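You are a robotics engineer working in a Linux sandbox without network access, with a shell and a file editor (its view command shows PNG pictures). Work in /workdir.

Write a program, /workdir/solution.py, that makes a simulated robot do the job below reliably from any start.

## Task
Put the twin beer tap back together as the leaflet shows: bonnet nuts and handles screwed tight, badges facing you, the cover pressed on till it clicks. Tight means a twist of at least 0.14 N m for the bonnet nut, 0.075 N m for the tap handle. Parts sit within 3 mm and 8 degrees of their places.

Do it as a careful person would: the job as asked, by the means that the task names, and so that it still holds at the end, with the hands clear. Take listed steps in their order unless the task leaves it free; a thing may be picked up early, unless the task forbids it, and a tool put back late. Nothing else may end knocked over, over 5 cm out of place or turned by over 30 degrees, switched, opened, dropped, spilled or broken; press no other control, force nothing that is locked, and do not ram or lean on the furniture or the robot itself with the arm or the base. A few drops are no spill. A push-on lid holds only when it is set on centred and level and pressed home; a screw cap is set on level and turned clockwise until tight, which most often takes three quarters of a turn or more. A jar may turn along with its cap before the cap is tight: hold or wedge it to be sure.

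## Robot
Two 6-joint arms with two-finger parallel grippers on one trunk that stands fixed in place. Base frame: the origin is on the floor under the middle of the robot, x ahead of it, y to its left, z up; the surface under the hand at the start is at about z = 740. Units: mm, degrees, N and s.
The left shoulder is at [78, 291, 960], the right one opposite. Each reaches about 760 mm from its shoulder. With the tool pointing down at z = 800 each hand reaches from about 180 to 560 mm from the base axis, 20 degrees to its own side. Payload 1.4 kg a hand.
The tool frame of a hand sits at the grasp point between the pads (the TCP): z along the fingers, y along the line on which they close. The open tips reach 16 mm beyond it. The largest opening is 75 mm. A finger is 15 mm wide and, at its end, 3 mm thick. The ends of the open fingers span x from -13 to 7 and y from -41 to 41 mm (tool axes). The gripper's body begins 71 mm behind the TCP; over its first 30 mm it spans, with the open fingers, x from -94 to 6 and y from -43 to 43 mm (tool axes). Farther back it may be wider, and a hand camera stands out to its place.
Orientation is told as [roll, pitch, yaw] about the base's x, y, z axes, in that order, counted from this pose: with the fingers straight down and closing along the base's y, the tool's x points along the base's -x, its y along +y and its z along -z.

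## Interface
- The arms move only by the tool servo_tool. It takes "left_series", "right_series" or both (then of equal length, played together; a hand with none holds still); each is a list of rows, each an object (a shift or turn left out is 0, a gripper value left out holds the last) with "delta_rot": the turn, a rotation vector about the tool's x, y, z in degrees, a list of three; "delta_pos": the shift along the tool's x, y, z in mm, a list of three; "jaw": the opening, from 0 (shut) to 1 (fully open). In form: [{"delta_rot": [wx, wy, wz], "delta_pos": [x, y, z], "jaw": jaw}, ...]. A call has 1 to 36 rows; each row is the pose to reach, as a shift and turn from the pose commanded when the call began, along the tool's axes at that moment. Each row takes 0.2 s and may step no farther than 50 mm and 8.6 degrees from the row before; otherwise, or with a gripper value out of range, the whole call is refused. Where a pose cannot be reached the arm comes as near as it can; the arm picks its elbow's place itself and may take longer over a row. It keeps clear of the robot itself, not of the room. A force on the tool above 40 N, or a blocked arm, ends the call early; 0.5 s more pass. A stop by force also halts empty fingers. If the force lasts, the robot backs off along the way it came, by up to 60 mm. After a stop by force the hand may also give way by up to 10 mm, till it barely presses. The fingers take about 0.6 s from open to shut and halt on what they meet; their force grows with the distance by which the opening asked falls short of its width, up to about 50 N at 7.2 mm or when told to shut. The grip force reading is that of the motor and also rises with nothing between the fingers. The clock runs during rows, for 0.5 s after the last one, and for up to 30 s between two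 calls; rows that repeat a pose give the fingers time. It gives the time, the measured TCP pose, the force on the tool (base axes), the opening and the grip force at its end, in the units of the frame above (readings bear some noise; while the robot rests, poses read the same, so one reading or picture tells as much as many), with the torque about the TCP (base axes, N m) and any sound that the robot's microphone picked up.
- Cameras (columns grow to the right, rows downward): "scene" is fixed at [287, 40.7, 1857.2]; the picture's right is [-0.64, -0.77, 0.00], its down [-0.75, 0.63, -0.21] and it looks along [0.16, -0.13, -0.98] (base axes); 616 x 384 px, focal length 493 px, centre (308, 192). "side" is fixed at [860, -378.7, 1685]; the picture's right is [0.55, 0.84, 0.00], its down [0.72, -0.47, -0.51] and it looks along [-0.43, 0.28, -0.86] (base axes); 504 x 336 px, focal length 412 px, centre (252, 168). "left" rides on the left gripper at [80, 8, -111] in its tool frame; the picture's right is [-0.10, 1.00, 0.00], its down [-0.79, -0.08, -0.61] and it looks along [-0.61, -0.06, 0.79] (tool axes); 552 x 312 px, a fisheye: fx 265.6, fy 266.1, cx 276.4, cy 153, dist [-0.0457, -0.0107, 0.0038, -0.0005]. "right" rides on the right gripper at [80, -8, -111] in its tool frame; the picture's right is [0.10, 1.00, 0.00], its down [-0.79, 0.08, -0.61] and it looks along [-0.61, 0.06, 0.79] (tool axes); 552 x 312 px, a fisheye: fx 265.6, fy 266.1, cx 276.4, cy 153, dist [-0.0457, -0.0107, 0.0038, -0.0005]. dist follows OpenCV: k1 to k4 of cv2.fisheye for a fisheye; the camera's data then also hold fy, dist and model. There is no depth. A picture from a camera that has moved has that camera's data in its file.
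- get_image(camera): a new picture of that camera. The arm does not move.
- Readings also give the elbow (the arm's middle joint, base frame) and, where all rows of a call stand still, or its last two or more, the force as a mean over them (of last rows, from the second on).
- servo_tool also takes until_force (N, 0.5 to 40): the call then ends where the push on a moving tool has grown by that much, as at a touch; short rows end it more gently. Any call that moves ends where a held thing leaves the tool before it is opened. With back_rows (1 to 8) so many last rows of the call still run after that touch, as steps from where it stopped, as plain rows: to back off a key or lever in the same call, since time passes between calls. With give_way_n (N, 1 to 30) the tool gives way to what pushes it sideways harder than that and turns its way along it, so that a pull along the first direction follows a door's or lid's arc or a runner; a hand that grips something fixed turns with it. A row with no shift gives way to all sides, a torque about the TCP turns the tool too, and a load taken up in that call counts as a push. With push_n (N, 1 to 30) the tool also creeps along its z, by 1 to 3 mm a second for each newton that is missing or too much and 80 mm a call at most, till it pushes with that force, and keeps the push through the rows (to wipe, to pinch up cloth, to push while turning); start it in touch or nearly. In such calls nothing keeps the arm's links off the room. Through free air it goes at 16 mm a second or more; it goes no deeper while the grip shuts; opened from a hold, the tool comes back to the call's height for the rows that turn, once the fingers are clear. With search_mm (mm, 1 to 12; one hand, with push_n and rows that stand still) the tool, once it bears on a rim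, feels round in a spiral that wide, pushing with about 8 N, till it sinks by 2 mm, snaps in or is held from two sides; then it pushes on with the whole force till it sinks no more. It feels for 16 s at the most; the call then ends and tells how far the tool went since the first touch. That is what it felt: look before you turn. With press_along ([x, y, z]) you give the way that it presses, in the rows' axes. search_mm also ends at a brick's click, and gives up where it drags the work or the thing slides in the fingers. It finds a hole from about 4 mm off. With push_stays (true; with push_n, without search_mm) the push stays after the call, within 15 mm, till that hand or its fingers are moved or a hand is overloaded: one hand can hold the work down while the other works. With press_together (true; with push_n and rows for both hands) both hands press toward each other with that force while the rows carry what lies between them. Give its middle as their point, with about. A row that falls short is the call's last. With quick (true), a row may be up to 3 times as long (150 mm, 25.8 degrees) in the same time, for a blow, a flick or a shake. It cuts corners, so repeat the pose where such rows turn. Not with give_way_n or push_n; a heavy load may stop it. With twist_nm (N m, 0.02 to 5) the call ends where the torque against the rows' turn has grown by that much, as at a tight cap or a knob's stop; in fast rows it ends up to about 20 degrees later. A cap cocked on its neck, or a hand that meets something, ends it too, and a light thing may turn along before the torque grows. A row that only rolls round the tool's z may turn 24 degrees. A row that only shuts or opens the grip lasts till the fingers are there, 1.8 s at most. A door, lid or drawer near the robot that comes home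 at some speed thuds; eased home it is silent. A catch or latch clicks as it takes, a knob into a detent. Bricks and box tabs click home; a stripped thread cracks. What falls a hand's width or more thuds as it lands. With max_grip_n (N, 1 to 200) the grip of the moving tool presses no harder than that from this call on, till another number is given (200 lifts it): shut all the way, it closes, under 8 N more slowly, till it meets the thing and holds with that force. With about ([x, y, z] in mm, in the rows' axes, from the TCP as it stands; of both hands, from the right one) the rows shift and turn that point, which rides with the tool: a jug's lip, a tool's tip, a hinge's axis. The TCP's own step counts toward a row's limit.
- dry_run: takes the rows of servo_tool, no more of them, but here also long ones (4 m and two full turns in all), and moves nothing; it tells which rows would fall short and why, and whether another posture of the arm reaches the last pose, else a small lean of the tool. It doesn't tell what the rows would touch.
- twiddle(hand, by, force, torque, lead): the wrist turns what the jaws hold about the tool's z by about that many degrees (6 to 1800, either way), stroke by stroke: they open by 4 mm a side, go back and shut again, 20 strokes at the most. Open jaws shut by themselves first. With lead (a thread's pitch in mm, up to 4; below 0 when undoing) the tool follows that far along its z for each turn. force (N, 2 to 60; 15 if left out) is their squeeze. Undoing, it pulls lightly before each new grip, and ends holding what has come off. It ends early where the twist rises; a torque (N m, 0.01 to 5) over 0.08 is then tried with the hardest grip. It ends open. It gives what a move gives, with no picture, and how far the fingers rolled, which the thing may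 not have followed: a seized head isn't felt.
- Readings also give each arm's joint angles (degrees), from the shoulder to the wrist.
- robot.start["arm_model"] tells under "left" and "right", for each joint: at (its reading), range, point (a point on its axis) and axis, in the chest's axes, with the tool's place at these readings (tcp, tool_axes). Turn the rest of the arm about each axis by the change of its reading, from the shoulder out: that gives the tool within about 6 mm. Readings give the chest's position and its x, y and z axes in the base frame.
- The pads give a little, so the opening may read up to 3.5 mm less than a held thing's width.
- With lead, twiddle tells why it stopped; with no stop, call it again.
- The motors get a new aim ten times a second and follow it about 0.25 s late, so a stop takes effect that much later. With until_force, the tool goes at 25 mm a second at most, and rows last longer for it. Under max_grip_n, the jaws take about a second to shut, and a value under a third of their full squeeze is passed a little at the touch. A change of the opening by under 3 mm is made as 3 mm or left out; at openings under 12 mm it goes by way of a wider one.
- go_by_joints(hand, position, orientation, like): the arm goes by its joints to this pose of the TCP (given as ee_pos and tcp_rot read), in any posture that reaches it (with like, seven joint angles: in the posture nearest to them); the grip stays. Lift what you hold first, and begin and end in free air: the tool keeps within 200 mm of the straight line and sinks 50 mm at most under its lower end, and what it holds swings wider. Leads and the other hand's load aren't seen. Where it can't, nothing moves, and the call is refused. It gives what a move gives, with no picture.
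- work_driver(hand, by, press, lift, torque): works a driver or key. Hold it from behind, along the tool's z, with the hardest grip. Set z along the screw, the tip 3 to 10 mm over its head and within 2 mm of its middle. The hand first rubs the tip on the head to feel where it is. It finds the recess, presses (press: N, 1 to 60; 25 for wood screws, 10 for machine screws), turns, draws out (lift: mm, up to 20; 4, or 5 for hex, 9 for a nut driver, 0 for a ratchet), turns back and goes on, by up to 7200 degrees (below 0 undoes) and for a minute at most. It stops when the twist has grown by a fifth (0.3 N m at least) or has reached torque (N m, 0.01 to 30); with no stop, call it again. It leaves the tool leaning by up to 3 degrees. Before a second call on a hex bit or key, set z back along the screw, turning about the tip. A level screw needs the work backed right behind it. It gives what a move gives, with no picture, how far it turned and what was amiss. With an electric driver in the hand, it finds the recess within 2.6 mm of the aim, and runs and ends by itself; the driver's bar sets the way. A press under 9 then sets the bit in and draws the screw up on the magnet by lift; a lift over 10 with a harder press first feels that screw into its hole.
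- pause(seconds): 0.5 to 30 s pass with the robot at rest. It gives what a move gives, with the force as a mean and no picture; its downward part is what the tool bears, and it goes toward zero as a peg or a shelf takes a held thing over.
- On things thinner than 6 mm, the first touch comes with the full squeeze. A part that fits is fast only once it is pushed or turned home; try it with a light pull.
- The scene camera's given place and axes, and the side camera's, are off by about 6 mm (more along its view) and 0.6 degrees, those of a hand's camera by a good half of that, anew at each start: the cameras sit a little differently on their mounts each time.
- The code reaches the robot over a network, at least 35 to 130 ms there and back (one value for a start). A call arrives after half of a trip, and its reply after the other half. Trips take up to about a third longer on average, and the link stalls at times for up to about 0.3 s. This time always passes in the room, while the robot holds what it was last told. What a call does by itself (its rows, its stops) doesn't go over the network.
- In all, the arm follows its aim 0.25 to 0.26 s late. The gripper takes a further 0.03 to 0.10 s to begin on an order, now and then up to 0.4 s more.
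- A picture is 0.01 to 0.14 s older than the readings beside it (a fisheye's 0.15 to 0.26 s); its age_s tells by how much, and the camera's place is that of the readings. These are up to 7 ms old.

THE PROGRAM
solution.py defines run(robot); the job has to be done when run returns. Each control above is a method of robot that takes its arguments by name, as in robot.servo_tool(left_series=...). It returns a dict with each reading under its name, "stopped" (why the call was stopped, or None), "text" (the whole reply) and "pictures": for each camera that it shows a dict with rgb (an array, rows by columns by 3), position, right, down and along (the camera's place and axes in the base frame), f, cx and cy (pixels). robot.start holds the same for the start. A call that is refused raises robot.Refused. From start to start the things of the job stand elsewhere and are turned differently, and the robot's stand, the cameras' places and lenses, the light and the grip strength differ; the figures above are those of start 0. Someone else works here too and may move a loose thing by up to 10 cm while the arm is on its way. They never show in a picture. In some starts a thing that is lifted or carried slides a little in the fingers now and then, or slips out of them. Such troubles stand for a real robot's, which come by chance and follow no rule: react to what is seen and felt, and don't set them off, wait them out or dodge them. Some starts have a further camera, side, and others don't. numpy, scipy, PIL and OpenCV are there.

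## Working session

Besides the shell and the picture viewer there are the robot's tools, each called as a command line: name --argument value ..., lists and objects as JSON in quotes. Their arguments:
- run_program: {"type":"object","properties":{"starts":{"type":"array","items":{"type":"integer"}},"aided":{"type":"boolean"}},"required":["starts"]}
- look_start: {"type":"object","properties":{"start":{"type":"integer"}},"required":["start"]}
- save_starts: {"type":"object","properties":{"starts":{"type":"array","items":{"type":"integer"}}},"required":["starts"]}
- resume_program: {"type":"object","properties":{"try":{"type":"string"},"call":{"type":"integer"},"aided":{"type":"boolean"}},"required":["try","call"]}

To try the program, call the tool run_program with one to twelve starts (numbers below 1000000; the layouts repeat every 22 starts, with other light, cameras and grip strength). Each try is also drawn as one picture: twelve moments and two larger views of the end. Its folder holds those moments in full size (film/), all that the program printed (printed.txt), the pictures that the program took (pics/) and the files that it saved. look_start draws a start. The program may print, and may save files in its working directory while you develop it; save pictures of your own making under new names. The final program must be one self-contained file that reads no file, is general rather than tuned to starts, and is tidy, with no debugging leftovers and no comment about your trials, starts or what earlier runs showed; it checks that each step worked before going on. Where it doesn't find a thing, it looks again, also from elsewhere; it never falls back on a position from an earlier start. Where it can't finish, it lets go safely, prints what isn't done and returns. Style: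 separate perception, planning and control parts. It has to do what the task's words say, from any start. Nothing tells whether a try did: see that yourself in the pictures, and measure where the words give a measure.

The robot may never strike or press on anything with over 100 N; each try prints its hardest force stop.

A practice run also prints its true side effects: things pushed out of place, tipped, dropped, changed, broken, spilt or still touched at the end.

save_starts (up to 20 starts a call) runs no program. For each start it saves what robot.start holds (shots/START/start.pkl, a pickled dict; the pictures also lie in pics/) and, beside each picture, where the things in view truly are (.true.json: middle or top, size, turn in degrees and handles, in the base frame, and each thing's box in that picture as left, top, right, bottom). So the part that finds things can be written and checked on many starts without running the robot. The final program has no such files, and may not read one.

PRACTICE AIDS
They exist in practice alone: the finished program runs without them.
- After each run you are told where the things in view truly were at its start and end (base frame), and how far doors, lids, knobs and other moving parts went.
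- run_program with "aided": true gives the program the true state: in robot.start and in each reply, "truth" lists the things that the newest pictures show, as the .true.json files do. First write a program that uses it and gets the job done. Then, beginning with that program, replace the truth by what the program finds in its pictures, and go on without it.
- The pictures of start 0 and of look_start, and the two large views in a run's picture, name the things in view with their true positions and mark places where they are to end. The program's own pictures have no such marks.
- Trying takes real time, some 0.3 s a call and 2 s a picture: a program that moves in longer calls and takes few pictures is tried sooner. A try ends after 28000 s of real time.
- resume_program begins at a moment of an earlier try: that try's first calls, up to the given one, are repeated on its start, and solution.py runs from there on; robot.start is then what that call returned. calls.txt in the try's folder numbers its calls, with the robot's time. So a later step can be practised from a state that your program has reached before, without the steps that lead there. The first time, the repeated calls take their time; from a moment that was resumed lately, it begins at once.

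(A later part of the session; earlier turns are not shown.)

View /workdir/v/a.png

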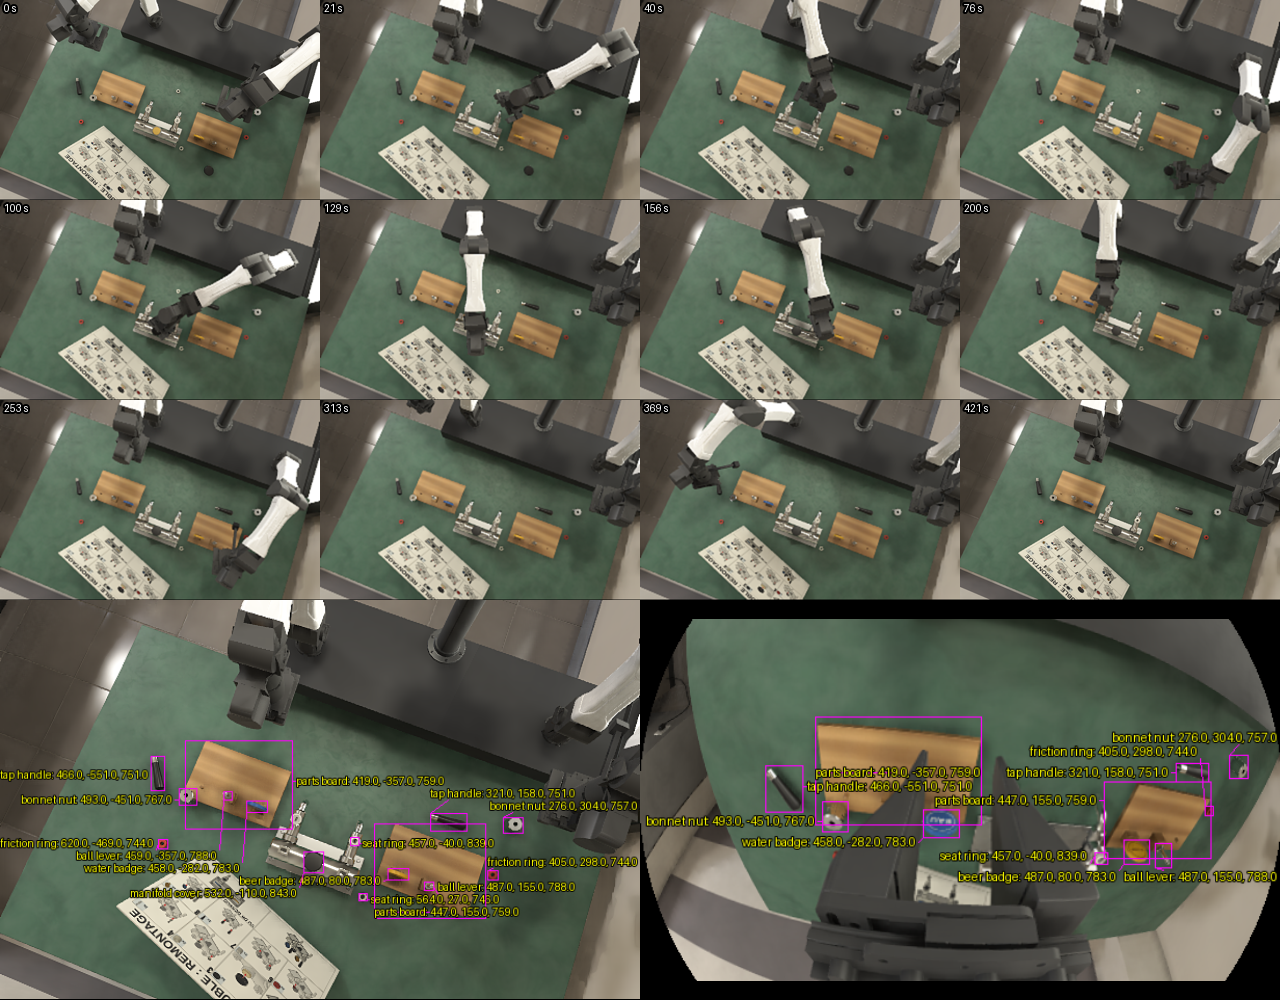

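```bash
cd /workdir && cat src/m_paths.py src/p_arm.py; grep -n "def view_pose" -A16 src/*.py
```

```text
# ----------------------------------------------------------------------------
# Planning: clearance and paths
# ----------------------------------------------------------------------------

@lru_cache(maxsize=64)
def finger_balls(width):
    """Balls (x, y, z, radius) in the tool frame that stand for the two fingers."""
    balls = []
    for z in (15.3, 11, 6, 0, -7, -15, -25, -36, -47):
        slope, back, thick = (np.interp(-z, -FINGER_LEVELS[:, 0], FINGER_LEVELS[:, k]) for k in (1, 2, 3))
        radius = min(thick / 2, 17.0 - z)
        for x in np.linspace(slope + radius, back - radius, 3 if z > 5 else 4):
            balls += [(x, s * (width / 2 + thick / 2), z, radius) for s in (1, -1)]
    balls += [(x, s * (width / 2 + y), -60, 11) for x in np.linspace(-87, 0, 6) for y in (6, 20) for s in (1, -1)]
    return np.array(balls)


def palm_balls(side):
    palm = [(x, y, -86, 16) for x in (-80, -56, -32, -8) for y in (-31, 0, 31)]
    back = [(x, y, -120, 24) for x in (-75, -44, -13) for y in (-36, 0, 36)]
    camera = [(x, 8 * sign_of(side), z, r) for x, z, r in ((25, -122, 12), (45, -122, 12), (65, -122, 14), (86, -119, 22))]
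    return np.array(palm + back + camera, float)


def link_balls(joints, side):
    """The tool's pose, and balls in the base frame that stand for the forearm and the wrist."""
    tool, (_, elbow, pitch, yaw) = arm_chain(joints, side)
    balls = [np.r_[elbow + share * (pitch - elbow), 42] for share in (0, 0.25, 0.5, 0.75, 1)]
    return tool, np.array(balls + [np.r_[yaw, 45], np.r_[yaw + 0.5 * (yaw - pitch), 42], np.r_[yaw + 35 * tool.axis, 42]])


def upper_arm_balls(joints, side):
    root, elbow = arm_chain(joints, side)[1][:2]
    return np.array([np.r_[root + share * (elbow - root), 40] for share in (0.3, 0.55, 0.8)])


def placed(balls, pose):
    return np.column_stack([pose(balls[:, :3]), balls[:, 3]])


class Room:
    """Everything that one hand has to keep clear of, and the (hand, tool pose) at which things went wrong before."""

    def __init__(self, solids, balls=np.zeros((0, 4)), setbacks=()):
        self.solids, self.balls, self.setbacks = Solids(list(solids) + stand(16)), balls, setbacks

    def gap(self, balls, table=True):
        """The least distance between these balls and anything in the room."""
        gaps = self.solids.distance(balls[:, :3])
        if table:
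            gaps = np.minimum(gaps, balls[:, 2] - TABLE)
        if len(self.balls):
            between = np.linalg.norm(balls[:, None, :3] - self.balls[:, :3], axis=2) - self.balls[:, 3]
            gaps = np.minimum(gaps, between.min(1))
        return float((gaps - balls[:, 3]).min())


JOINT_LEVERS = np.array([8.0, 8.0, 6.0, 5.0, 4.0, 2.5])


def joint_way(a, b):
    return norm((a - b) * JOINT_LEVERS)


def between(a, b, step):
    count = max(1, math.ceil(joint_way(a, b) / step))
    return [a + (b - a) * (k + 1) / count for k in range(count)]


def find_path(start, goal, gap_at, side, margin):
    """Joint-space corners from start to goal along which gap_at stays roomy; None if there is no such path."""
    ends = [(joints, gap_at(joints)) for joints in (start, goal)]

    def clear(joints):
        need = min([margin] + [gap - 2 + margin / 150 * joint_way(joints, end) for end, gap in ends])
        return gap_at(joints) >= need

    nodes, random = [start, goal], np.random.default_rng(0)
    for end in (start, goal):
        pose = forward(end, side)
        inward = unit((shoulder(side) - pose.p) * [1, 1, 0])
        nodes += [inverse(pose.shifted(UP * up + inward * back), side)
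                  for up, back in ((40, 0), (90, 0), (150, 0), (60, 60), (120, 100), (200, 100), (0, 100))]
    nodes += [start + random.uniform() * (goal - start) + random.normal(0, 1, 6) * [12, 20, 15, 20, 10, 10]
              - [0, 15, 0, 0, 0, 0] for _ in range(40)]
    nodes = nodes[:2] + [joints for joints in nodes[2:] if joint_room(joints) > 3 and clear(joints)]
    cost = np.array([[joint_way(a, b) + 30 for b in nodes] for a in nodes])
    checked = set()
    for _ in range(150):
        route, before = [1], dijkstra(cost, indices=0, return_predecessors=True)[1]
        while route[0] > 0:
            route.insert(0, before[route[0]])
        if route[0] < 0:
            return None
        for a, b in zip(route, route[1:]):
            if (a, b) not in checked and not all(map(clear, between(nodes[a], nodes[b], 20))):
                cost[a, b] = cost[b, a] = np.inf
                break
            checked.add((a, b))
        else:
            return [nodes[k] for k in route]
    return None


def rows_along(corners, side):
    """Poses of the tool along a path in joint space, as far apart as one row may go."""
    rows = [(forward(corners[0], side), corners[0])]
    for a, b in zip(corners, corners[1:]):
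        steps = [(forward(joints, side), joints) for joints in between(a, b, 5)]
        for step, (pose, joints) in zip(steps, steps[1:]):
            last, last_joints = rows[-1]
            if norm(pose.p - last.p) > 40 or norm(turn_of(pose.R @ last.R.T)) > 7.5 or np.abs(joints - last_joints).max() > 8:
                rows.append(step)
        rows.append(steps[-1])
    return [pose for pose, _ in rows[1:]]


def view_pose(mount, target, yaw, lean, distance, upward=14.0):
    """The tool pose from which the hand's camera sees a target beyond the fingertips."""
    sight = mount.R @ [0, -math.sin(math.radians(upward)), math.cos(math.radians(upward))]
    R = leaning(yaw, lean)
    return Pose(target - R @ (mount.p + distance * sight), R)


# ----------------------------------------------------------------------------
# Control: one arm
# ----------------------------------------------------------------------------

class Trouble(Exception):
    """A step did not work out."""


class NoWay(Trouble):
    """No free path leads there; nothing has moved."""


class Astray(Trouble):
    """The part that was let go over its seat is not on it."""


class Hopeless(Trouble):
    """Another try would not help."""


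class Arm:
    """Moves one arm to true poses, by way of the survey's estimate of its errors."""

    STIFFNESS = np.array([320.0, 320.0, 320.0, 18.0, 17.0, 17.0])
    OUT_OF_REACH = "out of reach"
    STRETCHED = 45.0  # With its elbow at less than this angle the arm is slow to come to rest.

    def __init__(self, robot, side, survey):
        self.robot, self.side, self.survey = robot, side, survey
        self.read(robot.start)
        self.aim = self.reading
        self.load, self.lag = np.zeros((0, 4)), np.zeros(6)
        self.mount = survey.mounts[side] = self.reading.inv @ Picture(side, robot.get_image(camera=side)["pictures"][side]).given

    def read(self, reply):
        roll, pitch, yaw = reply[self.side + "_tcp_rot"]
        self.reply = reply
        self.reading = Pose(reply[self.side + "_ee_pos"], rz(yaw) @ ry(pitch) @ rx(roll) @ TOOL_DOWN)
        self.joints = inverse(self.reading, self.side)
        self.width = float(reply[self.side + "_grip_width"])
        self.force = np.array(reply[self.side + "_ft_force"], float)
        self.torque = np.array(reply[self.side + "_ft_torque"], float)
        self.survey.moved(self.side, self.joints)

    @property
    def pose(self):
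        return self.survey.tool(self.side, self.joints)

    def heard(self, sound):
        return any(sound in line for line in self.reply["text"].splitlines() if "heard" in line)

    def balls(self, joints=None, width=None):
        """Balls round the arm, the hand and its load when the joints read like this."""
        joints = self.joints if joints is None else joints
        hand = np.concatenate([finger_balls(self.width if width is None else width), palm_balls(self.side), self.load])
        return np.concatenate([placed(hand, self.survey.tool(self.side, joints)), link_balls(joints, self.side)[1]])

    def body(self):
        return np.concatenate([self.balls(), upper_arm_balls(self.joints, self.side)])

    def send(self, aims, opening=None, **options):
        """Runs through poses as the arm reads them; tells why it stopped early, if it did."""
        count = math.ceil(max(norm(aims[0].p - self.aim.p) / 45, norm(turn_of(aims[0].R @ self.aim.R.T)) / 8))
        aims = [self.aim.toward(aims[0], k / count) for k in range(1, count)] + list(aims)
        rows = [{"delta_pos": self.aim.inv(aim.p).tolist(), "delta_rot": turn_of(self.aim.R.T @ aim.R).tolist()}
                for aim in aims]
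        if opening is not None:
            rows[0]["jaw"] = min(1.0, opening / 75.0)
        self.read(self.robot.servo_tool(**{self.side + "_series": rows}, **options))
        stopped = self.reply["stopped"] or (self.OUT_OF_REACH if self.OUT_OF_REACH in self.reply["text"] else None)
        self.aim, self.lag = (self.reading, np.zeros(6)) if stopped else (aims[-1], self.lag)
        trace(self, aims, opening, options)  # DBG
        return stopped

    def plan(self, goal, room, width):
        """The poses, one for each row, of a free way to where the joints read `goal`."""
        hand = np.concatenate([finger_balls(width), palm_balls(self.side), self.load])

        def gap_at(joints):
            balls = np.concatenate([placed(hand, self.survey.tool(self.side, joints)), link_balls(joints, self.side)[1]])
            return min(room.gap(balls), (balls[:, 2] - balls[:, 3]).min() - TABLE - NUT.height + 10)

        corners = find_path(self.joints, goal, gap_at, self.side, 22.0) or find_path(self.joints, goal, gap_at, self.side, 9.0)
        if corners is None:
            raise NoWay("there is no free way for the %s hand" % self.side)
        return rows_along(corners, self.side)

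    def travel(self, goal, room, opening=None):
        """Goes through free air to the pose where the joints read `goal`."""
        for _ in range(3):
            aims = self.plan(goal, room, max(self.width, opening or 0))
            aims += aims[-1:] * (5 if goal[2] < self.STRETCHED else 1)
            stopped = next(filter(None, (self.send(aims[k:k + 36], opening) for k in range(0, len(aims), 36))), None)
            if stopped != self.OUT_OF_REACH:
                break
            self.settle()
        if stopped:
            raise Trouble("the %s hand was stopped on its way" % self.side)
        self.settle()

    def settle(self):
        """Measures the joints' lag in free air. More than is natural means that a stop has shifted the robot's own aim."""
        if norm(self.reading.p - self.aim.p) > 7 or norm(turn_of(self.reading.R @ self.aim.R.T)) > 2.5:
            dbg("RESYNC", self.reading.p - self.aim.p)  # DBG
            self.aim = self.reading
        self.lag = self.measured_lag()

    def reaches(self, pose):
        return joint_room(self.survey.joints_for(self.side, pose)) > 0

    def joints_for(self, pose):
        joints = self.survey.joints_for(self.side, pose)
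        if joint_room(joints) < -1:
            raise Trouble("the %s hand cannot reach that far" % self.side)
        return joints

    def aim_for(self, pose, push=None, point=None):
        """What to command so that the tool has this pose and, as its joints give, pushes so at a point."""
        joints = self.joints_for(pose)
        if push is not None:
            levers = jacobian(joints, self.side, pose.inv(point))[:3] * math.degrees(1e-3)
            joints = joints + np.degrees(levers.T @ push / self.STIFFNESS)
        return forward(joints - self.lag, self.side)

    def glide(self, pose, step=12.0, opening=None, **options):
        """Goes to a pose in a straight line, by `step` millimetres a row."""
        goal = self.aim_for(pose)
        count = max(norm(goal.p - self.aim.p) / step, norm(turn_of(goal.R @ self.aim.R.T)) / 6, 1)
        count = min(math.ceil(count), 35)
        aims = [self.aim.toward(goal, (k + 1) / count) for k in range(count)]
        return self.send(aims + [goal], opening, **options)

    def measured_lag(self):
        return self.joints - inverse(self.aim, self.side)

    def move(self, pose, within=2.0, step=12.0):
        """Glides to a pose through free air and makes up for what the joints lag behind."""
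        lag, miss = self.lag, np.zeros(3)
        for _ in range(3):
            stopped, before, miss = self.glide(pose, step), miss, self.pose.p - pose.p
            if stopped or norm(miss) > 6 and miss @ before > 0.7 * before @ before > 25:
                self.lag = lag
                self.glide(self.pose)
                raise Trouble("the %s hand met something" % self.side)
            self.lag = self.lag + (self.measured_lag() - self.lag) * (1.0 if norm(miss) > 5 and miss @ before >= 0 else 0.5)
            if norm(miss) < within:
                break

    def grip(self, opening, force=200):
        self.send([self.aim] * 2, opening, max_grip_n=force)

    def back_off(self):
        """Lets go of whatever the fingers squeeze, and lifts a low hand a little."""
        self.load = np.zeros((0, 4))
        if self.reply[self.side + "_finger_force"] > 5:
            self.grip(self.width + 12)
        higher = self.pose.shifted(25 * UP)
        if higher.p[2] < TABLE + 260 and self.reaches(higher):
            self.glide(higher)
            self.settle()

    def picture(self):
        """A picture of the hand's camera, taken at rest, in which the fingers are marked as hiding what lies behind them."""
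        for _ in range(4):
            picture = Picture(self.side, self.robot.get_image(camera=self.side)["pictures"][self.side])
            if norm(picture.given.p - self.reading(self.mount.p)) < 2:
                break
            dbg("CREEP", norm(picture.given.p - self.reading(self.mount.p)))  # DBG
            self.read(self.robot.pause(seconds=0.5))
        picture.joints, picture.width = self.joints, self.width
        self.survey.place(picture)
        for hull in finger_hulls(self.width):
            picture.cover(picture.tool(hull), 3)
        picture.cover(picture.tool(grid(np.linspace(-94, 8, 5), np.linspace(-60, 60, 9), -62)), 3)
        return picture
src/m_paths.py:120:def view_pose(mount, target, yaw, lean, distance, upward=14.0):
src/m_paths.py-121-    """The tool pose from which the hand's camera sees a target beyond the fingertips."""
src/m_paths.py-122-    sight = mount.R @ [0, -math.sin(math.radians(upward)), math.cos(math.radians(upward))]
src/m_paths.py-123-    R = leaning(yaw, lean)
src/m_paths.py-124-    return Pose(target - R @ (mount.p + distance * sight), R)
```

```bash
cd /workdir && sed -n '/^# Kinem/,$p;' src/a_geometry.py | head -0; grep -n "^def \|^class \|^[A-Z_]* = " src/a_geometry.py src/b_models.py src/c_fit.py src/d_survey.py | cut -c1-190; sed -n '/^def forward/,$p' src/a_geometry.py
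```

```text
src/a_geometry.py:17:TOOL_DOWN = np.diag([-1.0, 1.0, -1.0])
src/a_geometry.py:18:SIDES = ("left", "right")
src/a_geometry.py:21:def first(items):
src/a_geometry.py:25:def unit(v):
src/a_geometry.py:30:def norm(v):
src/a_geometry.py:34:def cross(a, b):
src/a_geometry.py:38:def rotation(vector):
src/a_geometry.py:43:def turn_of(matrix):
src/a_geometry.py:48:def rx(a):
src/a_geometry.py:53:def ry(a):
src/a_geometry.py:58:def rz(a):
src/a_geometry.py:63:def wrap(a):
src/a_geometry.py:67:def heading(v):
src/a_geometry.py:71:def angle(a, b):
src/a_geometry.py:75:def swing(a, b):
src/a_geometry.py:83:class Pose:
src/a_geometry.py:116:def leaning(yaw, lean):
src/a_geometry.py:122:JOINT_LOW = np.array([-148.0, -88.0, 20.0, -88.0, 2.0, -118.0])
src/a_geometry.py:123:JOINT_HIGH = np.array([173.0, 118.0, 175.0, 88.0, 178.0, 118.0])
src/a_geometry.py:126:def sign_of(side):
src/a_geometry.py:130:def shoulder(side):
src/a_geometry.py:134:def arm_chain(q, side):
src/a_geometry.py:146:def forward(q, side):
src/a_geometry.py:150:def inverse(pose, side):
src/a_geometry.py:170:def jacobian(q, side, point):
src/a_geometry.py:177:def joint_room(q):
src/a_geometry.py:182:def hull_planes(points):
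src/a_geometry.py:187:def circle(count):
src/a_geometry.py:192:def line_points(a, b, step):
src/a_geometry.py:197:class Box:
src/a_geometry.py:213:class Turned:
src/a_geometry.py:257:def rod(radius, low, high, pose=Pose(), **options):
src/a_geometry.py:261:class Solids:
src/a_geometry.py:287:def moved_solids(solids, pose):
src/a_geometry.py:295:class Fixed:
src/a_geometry.py:307:class Shape:
src/b_models.py:11:def on_table(x, y, yaw):
src/b_models.py:15:def tap_shape():
src/b_models.py:36:def board_shape(s):
src/b_models.py:43:TAP = tap_shape()
src/b_models.py:44:BOARDS = {"left": board_shape(1), "right": board_shape(-1)}
src/b_models.py:45:LEAFLET_FACE = Fixed(Shape(Box((0, -212, -2), (305, 212, 0), 5, top_only=True)), Pose(R=ry(-60)))
src/b_models.py:46:LEAFLET = np.array([(x, y, z) for x, z in ((-4, 0), (150, 270), (190, 270), (190, 0)) for y in (-218, 218)])
src/b_models.py:51:class Kind:
src/b_models.py:60:class LooseKind(Kind):
src/b_models.py:83:COVER = LooseKind("cover", [(0, 0), (21.8, 0), (21.8, 10.8), (18.8, 14), (0, 14)], [OWN] * 4, "grey", 1)
src/b_models.py:84:SEAT_RING = LooseKind("seat ring", [(0, 0), (5.3, 0), (8.9, 0), (8.9, 11.8), (5.3, 11.8), (0, 11.8)],
src/b_models.py:86:FRICTION_RING = LooseKind("friction ring", [(0, 0), (4.3, 0), (10.3, 0), (10.3, 8.5), (4.3, 8.5), (0, 8.5)],
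src/b_models.py:88:NUT = LooseKind("bonnet nut", [(0, 0), (13.7, 0), (17, 0), (17, 32.8), (15, 35), (5, 35), (0, 35)],
src/b_models.py:90:HANDLE = LooseKind("handle", [(0, 0), (4.3, 0), (8.15, 0), (8.15, 16.5), (7.6, 16.5), (11.25, 81), (7, 85), (0, 86)],
src/b_models.py:92:LOOSE_KINDS = (COVER, SEAT_RING, FRICTION_RING, NUT, HANDLE)
src/b_models.py:93:LEVER = Kind("ball lever", Shape(Box((-5, -2.2, 0), (5, 2.2, 25), 1.5),
src/b_models.py:96:BADGE = Kind("badge", Shape(Box((-2.5, -6, 0), (2.5, 6, 18), 1.0),
src/b_models.py:100:def racked(kind, side):
src/b_models.py:105:SEAT_HEIGHTS = {COVER: 96.0, SEAT_RING: 93.2, LEVER: 79.2, FRICTION_RING: 113.8, NUT: 92.0, HANDLE: 139.0, BADGE: 86.5}
src/b_models.py:107:ENTRY_HEIGHTS = {COVER: BOSS_TOP, SEAT_RING: NECK_TOP, LEVER: SEAT_HEIGHTS[SEAT_RING] + SEAT_RING.height,
src/b_models.py:109:TOO_HIGH = {COVER: 4.0, SEAT_RING: 3.0, LEVER: 3.0, FRICTION_RING: 5.0, NUT: 8.0, HANDLE: 9.0, BADGE: 3.0}
src/b_models.py:110:RACK_DEPTHS = {LEVER: 26.0, BADGE: 16.0}
src/b_models.py:111:ENTRY_TILTS = {COVER: -5.0, SEAT_RING: 8.0, LEVER: 8.0}
src/b_models.py:115:def seat_of(kind, side):
src/b_models.py:122:def stand(margin):
src/b_models.py:129:FINGER_BACK = np.array([[5.9, 3.3, 16.3], [6.0, 3.9, 10.4], [6.2, 5.3, 2.4], [6.3, 6.5, -5.6], [6.5, 8.1, -13.6],
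src/b_models.py:131:FINGER_SLOPE = np.array([[-6.2, -0.4, 10.4], [-15.5, 0.0, 2.4], [-24.8, 0.5, -8.6], [-37.4, 1.3, -23.6],
src/b_models.py:133:FINGER_LEVELS = np.array([[16.3, -4.0, 6.0, 3.3], [2.4, -15.5, 6.2, 5.3], [-13.6, -29.0, 6.5, 8.1],
src/b_models.py:137:def finger_outline(width):
src/b_models.py:147:def finger_hulls(width):
src/b_models.py:154:def hand_solids(width):
src/c_fit.py:7:ANY = (-9.0, 9.0)
src/c_fit.py:8:COLOURS = {"mat": ((-0.2, 0.11), (-0.15, 0.15), ANY), "wood": ((0.36, 0.66), (-0.42, -0.08), ANY),
src/c_fit.py:15:def look_up(image, uv):
src/c_fit.py:23:class Picture:
src/c_fit.py:151:class Outline:
src/c_fit.py:180:def twist_between(a, b):
src/c_fit.py:185:def linearised(poses_of, outlines_of, x):
src/c_fit.py:194:def edge_doubt(poses_of, outlines_of, mean, covariance):
src/c_fit.py:200:def search_edges(poses_of, outlines_of, mean, covariance, effort=1.0):
src/c_fit.py:221:def fit_edges(poses_of, outlines_of, mean, information, spreads, start=None):
src/c_fit.py:252:def information_of(*deviations):
src/c_fit.py:256:def nudged_pose(pose, x):
src/d_survey.py:7:def grid(xs, ys, z):
src/d_survey.py:11:TAP_LOOK = [("brass", 1.0, grid((-8, 0, 8), (-8, 0, 8), BOSS_TOP)),
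src/d_survey.py:15:BOARD_LOOK = [("wood", 2.0, grid((-65, -30, 10, 65), (-105, -50, 0, 50, 105), BOARD_TOP)),
src/d_survey.py:18:LEAFLET_LOOK = [("paper", 2.0, [(x, y, 1.73 * x) for x in (6, 40, 90, 140) for y in (-198, -100, 0, 100, 198)]),
src/d_survey.py:23:def place_on_table(pictures, look, yaws, allowed=lambda places: True):
src/d_survey.py:52:def find_mount(shots, given):
src/d_survey.py:72:def share_of(support):
src/d_survey.py:76:def shrunk(seen, size, middle):
src/d_survey.py:81:def slots(sizes):
src/d_survey.py:86:class Survey:
def forward(q, side):
    return arm_chain(q, side)[0]


def inverse(pose, side):
    """Joint angles for a tool pose, or None if it is farther than the arm is long."""
    s = sign_of(side)
    w = pose.p - HAND * pose.R[:, 2] - CRANK * pose.R[:, 0] - shoulder(side)
    yaw = heading(w)
    M = rz(-yaw) @ pose.R
    pitch = math.atan2(M[0, 2], M[2, 2]) % (2 * math.pi)
    c, n = math.cos(pitch), math.sin(pitch)
    roll = math.atan2(n * M[2, 1] - c * M[0, 1], c * M[0, 0] - n * M[2, 0])
    out, up = math.hypot(w[0], w[1]) - 20.0 - WRIST * n, w[2] - WRIST * c
    cos_elbow = (out * out + up * up - UPPER_ARM ** 2 - FOREARM ** 2) / (2 * UPPER_ARM * FOREARM)
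    if abs(cos_elbow) > 1:
        return None
    elbow = math.acos(cos_elbow)
    lift = math.atan2(out, up) - math.atan2(FOREARM * math.sin(elbow), UPPER_ARM + FOREARM * cos_elbow)
    sideways = math.asin(max(-1.0, min(1.0, M[1, 2])))
    q = np.degrees([0.0, lift, elbow, pitch - lift - elbow, s * sideways, -s * roll])
    return q + [-s * yaw, 0, FOREARM_BEND, -FOREARM_BEND, 90, 0]


def jacobian(q, side, point):
    """How a point that rides with the tool moves (mm) and how the tool turns (degrees) for each joint's degree."""
    pose = forward(q, side)
    nudged = [forward(q + 0.01 * axis, side) for axis in np.eye(6)]
    return np.array([np.r_[n(point) - pose(point), turn_of(n.R @ pose.R.T)] for n in nudged]).T / 0.01


def joint_room(q):
    """Degrees left to the nearest joint limit."""
    return -99.0 if q is None else float(min((q - JOINT_LOW).min(), (JOINT_HIGH - q).min()))


def hull_planes(points):
    planes = ConvexHull(points).equations
    return planes[np.unique(planes.round(4), axis=0, return_index=True)[1]]


def circle(count):
    a = np.arange(count) * 2 * np.pi / count
    return np.stack([np.cos(a), np.sin(a), 0 * a], 1)


def line_points(a, b, step):
    count = max(1, round(norm(b - a) / step))
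    return a + ((np.arange(count) + 0.5) / count)[:, None] * (b - a), np.tile(unit(b - a), (count, 1))


class Box:
    """A box between two corners; its edges show in pictures unless step is None."""

    def __init__(self, low, high, step=4.0, solid=True, top_only=False):
        low, high = np.minimum(low, high).astype(float), np.maximum(low, high).astype(float)
        corners = np.array([[x, y, z] for x in (low[0], high[0]) for y in (low[1], high[1]) for z in (low[2], high[2])])
        self.hulls = [corners] if solid else []
        self.solids = [hull_planes(hull) for hull in self.hulls]
        lines = [line_points(corners[i], corners[i | bit], step) for i in range(8) for bit in (1, 2, 4)
                 if step and not i & bit and (i & 1 or not top_only)]
        self.lines = [np.concatenate(part) for part in zip(*lines)] if lines else [np.zeros((0, 3))] * 2

    def edges(self, eye):
        return self.lines


class Turned:
    """A turned solid. The profile's (radius, height) points run from the foot outward and up to the top."""

    def __init__(self, profile, pose=Pose(), step=2.5, smooth=(), solid=True):
        self.profile, self.pose, self.step = np.array(profile, float), pose, step
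        self.runs = np.diff(self.profile, axis=0)
        self.normals = unit(self.runs[:, ::-1] * [1, -1])
        self.hulls = []
        if solid:
            rising = np.flatnonzero(self.runs[:, 1] > 0)
            for group in np.split(rising, np.flatnonzero(np.diff(rising) > 1) + 1):
                levels = self.profile[group[0]:group[-1] + 2]
                self.hulls.append(pose(np.concatenate([circle(12) * r + z * UP for r, z in levels])))
        self.solids = [hull_planes(hull) for hull in self.hulls]
        rings = [(k, circle(max(12, round(2 * np.pi * self.profile[k, 0] / step))))
                 for k in range(1, len(self.profile) - 1)] if step else []
        self.index = np.concatenate([np.full(len(ring), k) for k, ring in rings] or [np.zeros(0, int)])
        self.outward = np.concatenate([ring for _, ring in rings] or [np.zeros((0, 3))])
        self.points = self.outward * self.profile[self.index, :1] + self.profile[self.index, 1:] * UP
        self.sharp = ~np.isin(self.index, smooth)

    def edges(self, eye):
        """Points and tangents of the creases and the outline as seen from `eye`."""
        if not self.step:
            return self.points, self.points
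        eye = self.pose.inv(eye)
        sight = eye - self.points
        sight = np.stack([(sight * self.outward).sum(1), sight[:, 2]], 1)
        below = (sight * self.normals[self.index - 1]).sum(1) > 0
        above = (sight * self.normals[self.index]).sum(1) > 0
        keep = (below != above) | (below & above & self.sharp)
        points, tangents = [self.points[keep]], [self.outward[keep][:, [1, 0, 2]] * [-1, 1, 0]]
        distance, bearing = math.hypot(eye[0], eye[1]) + 1e-9, math.atan2(eye[1], eye[0])
        for start, run, (nr, nz) in zip(self.profile, self.runs, self.normals):
            graze = (nr * start[0] - nz * (eye[2] - start[1])) / (nr * distance) if nr > 0.2 else 2.0
            if abs(graze) < 1 and norm(run) > 0.6 * self.step:
                for a in (bearing + math.acos(graze), bearing - math.acos(graze)):
                    plane = np.array([[math.cos(a), math.sin(a), 0], [0, 0, 1]])
                    line = line_points(start @ plane, (start + run) @ plane, self.step)
                    points.append(line[0])
                    tangents.append(line[1])
        return self.pose(np.concatenate(points)), np.concatenate(tangents) @ self.pose.R.T


def rod(radius, low, high, pose=Pose(), **options):
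    return Turned([(0, low), (radius, low), (radius, high), (0, high)], pose, **options)


class Solids:
    """A set of convex solids, each given by its planes."""

    def __init__(self, solids):
        self.list = list(solids)
        self.planes = np.concatenate(self.list or [np.array([[0, 0, 1, 1e6]])]).astype(np.float32)
        self.starts = np.cumsum([0] + [len(s) for s in self.list[:-1]])

    def distance(self, points):
        """For each point, no more than its distance to the nearest solid; negative inside."""
        if len(points) > 4000:
            return np.concatenate([self.distance(part) for part in np.array_split(points, len(points) // 2000)])
        heights = self.planes[:, :3] @ np.asarray(points, np.float32).T + self.planes[:, 3:]
        return np.maximum.reduceat(heights, self.starts, axis=0).min(0)

    def hide(self, points, eye, shrink=0.3):
        """Which points cannot be seen from `eye`."""
        at_point = self.planes[:, :3] @ np.asarray(points, np.float32).T + self.planes[:, 3:] + shrink
        at_eye = (self.planes[:, :3] @ np.asarray(eye, np.float32) + self.planes[:, 3] + shrink)[:, None]
        crossing = at_point / (at_point - at_eye + 1e-9)
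        enter = np.where(at_point > 0, np.where(at_eye > 0, 2.0, crossing), 0.0)
        leave = np.where(at_eye > 0, crossing, 1.0)
        enter = np.maximum.reduceat(enter, self.starts, axis=0)
        return (enter < np.minimum(np.minimum.reduceat(leave, self.starts, axis=0), 1.0)).any(0)


def moved_solids(solids, pose):
    moved = []
    for planes in solids:
        normals = planes[:, :3] @ pose.R.T
        moved.append(np.column_stack([normals, planes[:, 3] - normals @ pose.p]))
    return moved


class Fixed:
    """A shape as a piece of a larger one."""

    def __init__(self, shape, pose):
        self.shape, self.pose = shape, pose
        self.hulls, self.solids = [pose(hull) for hull in shape.hulls], moved_solids(shape.solids, pose)

    def edges(self, eye):
        points, tangents = self.shape.edges(self.pose, eye)
        return self.pose(points), tangents @ self.pose.R.T


class Shape:
    """A rigid thing made of boxes and turned solids."""

    def __init__(self, *pieces):
        self.pieces = pieces
        self.hulls = [hull for piece in pieces for hull in piece.hulls]
        self.solids = [solid for piece in pieces for solid in piece.solids]
        self.body = Solids(self.solids)
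        corners = np.concatenate(self.hulls)
        self.middle = (corners.min(0) + corners.max(0)) / 2

    def edges(self, pose, eye):
        """The edge points and tangents, in the shape's own frame, that it does not hide itself."""
        eye = pose.inv(eye)
        points, tangents = (np.concatenate(part) for part in zip(*(piece.edges(eye) for piece in self.pieces)))
        seen = ~self.body.hide(points, eye)
        return points[seen], tangents[seen]

    def at(self, pose):
        """The planes of its solids when it has this pose."""
        return moved_solids(self.solids, pose)
```

```bash
cd /workdir && sed -n '/^ANY/,/^class Outline/p' src/c_fit.py; sed -n 1,128p src/b_models.py; ls runs/063_start21/pics/*.png | sed 's/.*\///' | sort -n | tr '\n' ' ' | cut -c1-900
```

```text
ANY = (-9.0, 9.0)
COLOURS = {"mat": ((-0.2, 0.11), (-0.15, 0.15), ANY), "wood": ((0.36, 0.66), (-0.42, -0.08), ANY),
           "brass": ((0.3, 0.7), (-1.0, -0.3), ANY), "grey": ((0.12, 0.4), (-0.12, 0.3), ANY),
           "paper": ((0.12, 0.4), (-0.15, 0.25), (0.25, 9.0)), "red": ((0.58, 9.0), (-0.18, 0.45), ANY),
           "black": ((0.09, 0.4), (-0.1, 0.35), (-9.0, 0.0)), "white": ((0.1, 0.38), (-0.1, 0.3), (0.1, 9.0)),
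           "yellow": ((0.3, 0.75), (-9.0, -0.55), ANY), "blue": ((-9.0, 0.15), (0.3, 9.0), ANY)}


def look_up(image, uv):
    """Values of an image at pixel positions of any shape; zero outside it."""
    flat = np.ascontiguousarray(uv, np.float32).reshape(-1, 2)
    rows = np.resize(flat, (-(-len(flat) // 256) or 1, 256, 2)) if len(flat) else np.zeros((1, 256, 2), np.float32)
    found = cv2.remap(image, rows, None, cv2.INTER_LINEAR, borderMode=cv2.BORDER_CONSTANT)
    return found.reshape((-1,) + image.shape[2:])[:len(flat)].reshape(uv.shape[:-1] + image.shape[2:])


class Picture:
    """A picture with its lens and the best known pose of its camera."""

    def __init__(self, name, data):
        self.rgb = np.asarray(data["rgb"])[..., :3]
        self.data = {k: v for k, v in data.items() if k != "rgb"}  # DBG
        self.focal = np.array([data["f"], data.get("fy", data["f"])], float)
        self.middle = np.array([data["cx"], data["cy"]], float)
        self.dist = list(data["dist"]) if data.get("model") == "fisheye" else None
        left, _, right = np.linalg.svd(np.array([data["right"], data["down"], data["along"]], float).T)
        self.camera = Pose(data["position"], left @ right)
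        self.given, self.name = self.camera, name
        self.joints = self.tool = self.width = self.fits = None
        self.free = np.zeros(self.rgb.shape[:2], np.float32)
        self.free[2:-2, 2:-2] = 1
        if self.dist:
            v, u = np.mgrid[:self.rgb.shape[0], :self.rgb.shape[1]]
            self.free[np.hypot(u - self.middle[0], v - self.middle[1]) > self.focal[0]] = 0
        self.inside = self.free.copy()
        red, green, blue = cv2.split(self.smoothed())
        light = (red + green + blue) / 3
        level = cv2.GaussianBlur(light, (0, 0), 4)[..., None] + 20
        layers = np.dstack([0.7 * light, 1.6 * (red - green), 1.2 * (blue - green)])
        self.slope_u = cv2.Sobel(layers, cv2.CV_32F, 1, 0) / (8 * level)
        self.slope_v = cv2.Sobel(layers, cv2.CV_32F, 0, 1) / (8 * level)

    def smoothed(self):
        return cv2.GaussianBlur(self.rgb.astype(np.float32), (0, 0), 0.7)

    @cached_property
    def tones(self):
        """Redness, blueness and lightness of each pixel, in logarithms, measured against the green mat."""
        logs = np.log(self.smoothed() + 8)
        tones = np.dstack([logs[..., 0] - logs[..., 1], logs[..., 2] - logs[..., 1], logs.mean(2)])
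        samples = tones[::3, ::3].reshape(-1, 3)
        green = samples[(samples[:, 0] < -0.07) & (samples[:, 1] < -0.06) & (samples[:, 2] > 3.3)]
        return tones - (np.median(green, 0) if len(green) > 200 else np.float32([-0.19, -0.19, 4.3]))

    def colour(self, name):
        """How much each pixel looks like this material, from 0 to 1."""
        likeness = 1.0
        for tone, (low, high), soft in zip(cv2.split(self.tones), COLOURS[name], (0.08, 0.08, 0.2)):
            likeness = likeness * np.clip(np.minimum(tone - low, high - tone) / soft + 0.5, 0, 1)
        return likeness

    def _bend(self, t):
        k, t2 = self.dist, t * t
        return 1 + t2 * (k[0] + t2 * (k[1] + t2 * (k[2] + t2 * k[3])))

    def lens(self, points):
        """Pixels of points given in the camera's frame."""
        if self.dist:
            off = np.hypot(points[..., 0], points[..., 1]) + 1e-9
            t = np.minimum(np.arctan2(off, points[..., 2]), 1.6)
            scale = t * self._bend(t) / off
        else:
            scale = 1 / np.maximum(points[..., 2], 1.0)
        return self.middle + self.focal * points[..., :2] * scale[..., None]

    def pixels(self, points):
        return self.lens(self.camera.inv(points))

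    def rays(self, uv):
        flat = (np.asarray(uv, float) - self.middle) / self.focal
        depth = np.ones(flat.shape[:-1])
        if self.dist:
            t = off = np.minimum(np.linalg.norm(flat, axis=-1), 1.3) + 1e-9
            for _ in range(8):
                t = off / self._bend(t)
            depth = off / np.tan(t)
        return unit(np.concatenate([flat, depth[..., None]], -1)) @ self.camera.R.T

    def at_height(self, uv, z):
        rays = self.rays(uv)
        return self.camera.p + rays * ((z - self.camera.p[2]) / np.minimum(rays[..., 2], -0.02))[..., None]

    def scale_at(self, point):
        """Pixels per millimetre at a point."""
        return self.focal[0] / norm(point - self.camera.p)

    def clarity(self, points):
        """How well colours show at these points on the table: from near by, and not at a grazing angle."""
        offsets = self.camera.p - points
        return np.minimum(self.focal[0] / np.linalg.norm(offsets, axis=-1), 1.5) * np.minimum(1.5 * unit(offsets)[..., 2] ** 2, 1)

    def cover(self, points, margin, mask=None):
        """Marks the outline round these points as hidden."""
        mask, seen = self.free if mask is None else mask, self.camera.inv(points)
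        seen = seen[seen[:, 2] > 0]
        if len(seen):
            hull = cv2.convexHull(np.clip(self.lens(seen), -2000, 3000).round().astype(np.int32))
            cv2.fillConvexPoly(mask, hull, 0)
            cv2.polylines(mask, [hull], True, 0, 2 * margin + 1)

    def cover_solids(self, solids):
        """Marks the pixels at which these solids stand before what lies on the table."""
        v, u = np.mgrid[4:self.free.shape[0]:8, 4:self.free.shape[1]:8]
        hidden = solids.hide(self.at_height(np.dstack([u, v]), TABLE + 40).reshape(-1, 3), self.camera.p)
        self.free[cv2.resize(np.float32(hidden.reshape(u.shape)), self.free.shape[::-1]) > 0] = 0

    def cover_balls(self, balls):
        for ball, uv in zip(balls, self.pixels(balls[:, :3])):
            if (ball[:3] - self.camera.p) @ self.camera.axis > ball[3] and np.abs(uv).max() < 3000:
                cv2.circle(self.free, tuple(uv.round().astype(int)), round((ball[3] + 18) * self.scale_at(ball[:3])), 0, -1)

    @lru_cache(maxsize=4)
    def directed_edges(self):
        strengths = []
        for nu, nv, _ in circle(16)[:8].astype(np.float32):
            across, along = self.slope_u * nu + self.slope_v * nv, self.slope_v * nu - self.slope_u * nv
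            strength = np.sqrt(np.einsum("ijk,ijk->ij", across, across)) - np.sqrt(np.einsum("ijk,ijk->ij", along, along))
            strengths.append(np.clip(strength, 0, 0.06))
        return strengths

    @lru_cache(maxsize=16)
    def edge_maps(self, blur):
        """For each of eight directions, how much more edge there is near each pixel than farther round it."""
        return np.array([(cv2.GaussianBlur(strength, (0, 0), blur) - cv2.blur(strength, (25, 25))) * self.free
                         for strength in self.directed_edges()])

    def edge_strength(self, uv, normals):
        """How clearly the picture has an edge at these pixels that runs across these normals."""
        du, dv = look_up(self.slope_u, uv), look_up(self.slope_v, uv)
        nu, nv = normals[..., :1].astype(np.float32), normals[..., 1:].astype(np.float32)
        across, along = du * nu + dv * nv, dv * nu - du * nv
        return np.maximum(np.sqrt((across * across).sum(-1)) - 0.7 * np.sqrt((along * along).sum(-1)), 0)


class Outline:


# ----------------------------------------------------------------------------
# Models: the tap, the boards, the parts and the hands (mm)
# ----------------------------------------------------------------------------

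TABLE, PLATE_TOP, BOARD_TOP = 740.0, 6.0, 10.0
NECK_X, TAP_Y, NECK_TOP, BOSS_TOP, SOCKET_TOP = -75.0, 70.0, 98.0, 102.8, 102.2


def on_table(x, y, yaw):
    return Pose((x, y, TABLE), rz(yaw))


def tap_shape():
    """The bare tap. Its frame lies on the table under the brass boss; the spouts point along -x."""
    pieces = [Box((-56, -110, 0), (40, 110, PLATE_TOP - 0.4), 6, top_only=True),
              Turned([(0, -105), (19.9, -105), (23.8, -101), (23.8, 101), (19.9, 105), (0, 105)],
                     Pose((0, 0, 61.8), rx(90)), 5, smooth=(1, 4)),
              Turned([(21.7, 77), (21.7, 95.7), (17.2, 95.7)]),
              Turned([(17.2, 95.7), (17.2, BOSS_TOP), (0, BOSS_TOP)], step=2)]
    for s in (1, -1):
        y = s * TAP_Y
        barrel, neck = Pose((0, y, 61.8), ry(90)), Pose((NECK_X, y, 0))
        pieces += [Box((-20, s * 28.5, PLATE_TOP - 0.4), (20, s * 43.7, 47)),
                   Box((-8.9, y - 11.6, 62), (8.9, y + 11.6, SOCKET_TOP), 2.5),
                   Box((-3.4, y - 6.6, SOCKET_TOP - 1), (3.4, y + 6.6, SOCKET_TOP), 2, solid=False, top_only=True),
                   Turned([(0, -39.2), (15, -39.2), (17.6, -36.6), (17.6, -10), (0, -10)], barrel, 4, smooth=(1,)),
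                   Turned([(0, -101), (10.2, -101), (13.4, -97.8), (13.4, -10), (0, -10)], barrel, 3),
                   rod(6.5, -133, -100, barrel, step=None), rod(6, 14.6, 50, Pose((-127.2, y, 0)), step=4),
                   Turned([(12.3, 62), (12.3, 88.5), (0, 88.5)], neck, smooth=(1,)),
                   Turned([(12.3, 88.5), (12.8, 88.5), (12.8, NECK_TOP), (9.4, NECK_TOP), (9.4, 95)], neck, 2)]
    return Shape(*pieces)


def board_shape(s):
    """A parts board; s is 1 for the one on the left. The blocks stand on the far side, +x."""
    return Shape(Box((-75, -115, 0), (75, 115, BOARD_TOP), 7), Box((27, -14, BOARD_TOP), (53, 14, 38)),
                 Box((33.5, -75 * s - 15, BOARD_TOP), (46.5, -75 * s + 15, 26)),
                 rod(3, BOARD_TOP, 20, Pose((40, 75 * s, 0)), step=None))


TAP = tap_shape()
BOARDS = {"left": board_shape(1), "right": board_shape(-1)}
LEAFLET_FACE = Fixed(Shape(Box((0, -212, -2), (305, 212, 0), 5, top_only=True)), Pose(R=ry(-60)))
LEAFLET = np.array([(x, y, z) for x, z in ((-4, 0), (150, 270), (190, 270), (190, 0)) for y in (-218, 218)])

OWN, OTHER, UNSURE, MIRROR = 1, -1, 0, 2


class Kind:
    """A kind of part. Its frame lies at its foot, with z along its axis."""

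    either_way = False

    def __init__(self, name, shape, radius, height):
        self.name, self.shape, self.radius, self.height = name, shape, radius, height


class LooseKind(Kind):
    """A turned part that may lie anywhere. `looks` tells how each stretch of its profile shows `colour`."""

    def __init__(self, name, profile, looks, colour, count, smooth=(), either_way=False):
        body = Turned(profile, step=1.5, smooth=smooth)
        super().__init__(name, Shape(body), *body.profile.max(0))
        self.body, self.colour, self.count, self.either_way = body, colour, count, either_way
        self.spread = max(7.0, self.height / 5)
        step, patches = math.sqrt(self.radius * (self.radius + self.height) / 22), []
        for start, run, (outward, upward), look in zip(body.profile, body.runs, body.normals, looks):
            rows = max(1, round(norm(run) / step))
            for r, z in start + run * ((np.arange(rows) + 0.5) / rows)[:, None]:
                ring = circle(max(6, round(2 * np.pi * r / step)))
                area = 2 * np.pi * r * norm(run) / rows / len(ring)
                patches += [np.r_[way * r + UP * (z - self.height / 2), way * outward + UP * upward, area, look] for way in ring]
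        patches = np.array(patches, np.float32)
        self.points, self.normals, self.areas, self.looks = patches[:, :3], patches[:, 3:6], patches[:, 6], patches[:, 7]

    def radius_at(self, z):
        outer = self.body.profile[self.body.profile[:, 0] > 0.6 * self.radius]
        return float(np.interp(z, outer[:, 1], outer[:, 0]))


COVER = LooseKind("cover", [(0, 0), (21.8, 0), (21.8, 10.8), (18.8, 14), (0, 14)], [OWN] * 4, "grey", 1)
SEAT_RING = LooseKind("seat ring", [(0, 0), (5.3, 0), (8.9, 0), (8.9, 11.8), (5.3, 11.8), (0, 11.8)],
                      [UNSURE, OWN, OWN, OWN, UNSURE], "white", 2, either_way=True)
FRICTION_RING = LooseKind("friction ring", [(0, 0), (4.3, 0), (10.3, 0), (10.3, 8.5), (4.3, 8.5), (0, 8.5)],
                          [UNSURE, OWN, OWN, OWN, UNSURE], "red", 2, either_way=True)
NUT = LooseKind("bonnet nut", [(0, 0), (13.7, 0), (17, 0), (17, 32.8), (15, 35), (5, 35), (0, 35)],
                [OWN, MIRROR, MIRROR, MIRROR, MIRROR, UNSURE], "grey", 2)
HANDLE = LooseKind("handle", [(0, 0), (4.3, 0), (8.15, 0), (8.15, 16.5), (7.6, 16.5), (11.25, 81), (7, 85), (0, 86)],
                   [UNSURE, UNSURE, OTHER, UNSURE, OWN, OWN, OWN], "black", 2, smooth=(4, 5, 6))
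LOOSE_KINDS = (COVER, SEAT_RING, FRICTION_RING, NUT, HANDLE)
LEVER = Kind("ball lever", Shape(Box((-5, -2.2, 0), (5, 2.2, 25), 1.5),
                                 Turned([(0, 24), (6, 24), (7, 28), (9, 28), (9, 32), (3.5, 32), (3.5, 60), (3.9, 60), (3.9, 71), (3, 72),
                                         (0, 72)], step=1.5, smooth=(1, 2, 6, 7, 8))), 9, 72)
BADGE = Kind("badge", Shape(Box((-2.5, -6, 0), (2.5, 6, 18), 1.0),
                            rod(25, -4, 4, Pose((0, 0, 42), ry(90)), step=2.0)), 25, 67)


def racked(kind, side):
    """Where a lever or a badge stands on its board."""
    return Pose((40, 0, 12)) if kind is LEVER else Pose((40, -75 * sign_of(side), BOARD_TOP))


SEAT_HEIGHTS = {COVER: 96.0, SEAT_RING: 93.2, LEVER: 79.2, FRICTION_RING: 113.8, NUT: 92.0, HANDLE: 139.0, BADGE: 86.5}
STEM_TOP, BALL = SEAT_HEIGHTS[LEVER] + LEVER.height, np.array([0.0, 0.0, 29.0])
ENTRY_HEIGHTS = {COVER: BOSS_TOP, SEAT_RING: NECK_TOP, LEVER: SEAT_HEIGHTS[SEAT_RING] + SEAT_RING.height,
                 FRICTION_RING: STEM_TOP, NUT: STEM_TOP, HANDLE: STEM_TOP, BADGE: SOCKET_TOP}
TOO_HIGH = {COVER: 4.0, SEAT_RING: 3.0, LEVER: 3.0, FRICTION_RING: 5.0, NUT: 8.0, HANDLE: 9.0, BADGE: 3.0}
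RACK_DEPTHS = {LEVER: 26.0, BADGE: 16.0}
ENTRY_TILTS = {COVER: -5.0, SEAT_RING: 8.0, LEVER: 8.0}
THREAD_LENGTH, THREAD_PITCH, LEVER_PLAY = 4.2, 1.4, 14.0


def seat_of(kind, side):
    """Where a part belongs, in the tap's frame."""
    y = 0.0 if kind is COVER else TAP_Y * sign_of(side)
    return Pose((0.0 if kind in (COVER, BADGE) else NECK_X, y, SEAT_HEIGHTS[kind]))


@lru_cache
def stand(margin):
    """The solids of the robot's own trunk and shoulders, grown by a margin."""
    shoulders = [rod(72 + margin, -100, 55 + margin, Pose(shoulder(side)), step=None).solids[0] for side in SIDES]
    return Box((-400, -440 - margin, 0), (160 + margin, 440 + margin, 865 + margin), None).solids + shoulders


FINGER_TIP, PADS = 16.3, np.array([0.0, 0.0, 9.0])
000_left.png 000_right.png 000_scene.png 000_side.png 001_left.png 002_right.png 005_scene.png 006_side.png 007_left.png 008_right.png 010_left.png 012_left.png 015_left.png 017_left.png 020_left.png 022_left.png 025_left.png 027_left.png 031_right.png 033_right.png 035_right.png 038_right.png 040_right.png 043_right.png 045_right.png 048_right.png 050_right.png 055_left.png 057_left.png 061_left.png 063_left.png 072_left.png 074_left.png 077_left.png 080_left.png 083_left.png 088_right.png 093_right.png 108_right.png 110_right.png 114_right.png 116_right.png 122_right.png 124_right.png 128_right.png 131_right.png 133_right.png 137_right.png 139_right.png 142_right.png 144_right.png 146_right.png 149_right.png 151_right.png 154_right.png 156_right.png 159_left.png 162_left.png 165_right.png 167_right.png 169_scene.png 170_side.png 172_left.png 174_left.png 178_right.png 180_right.png 183
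```

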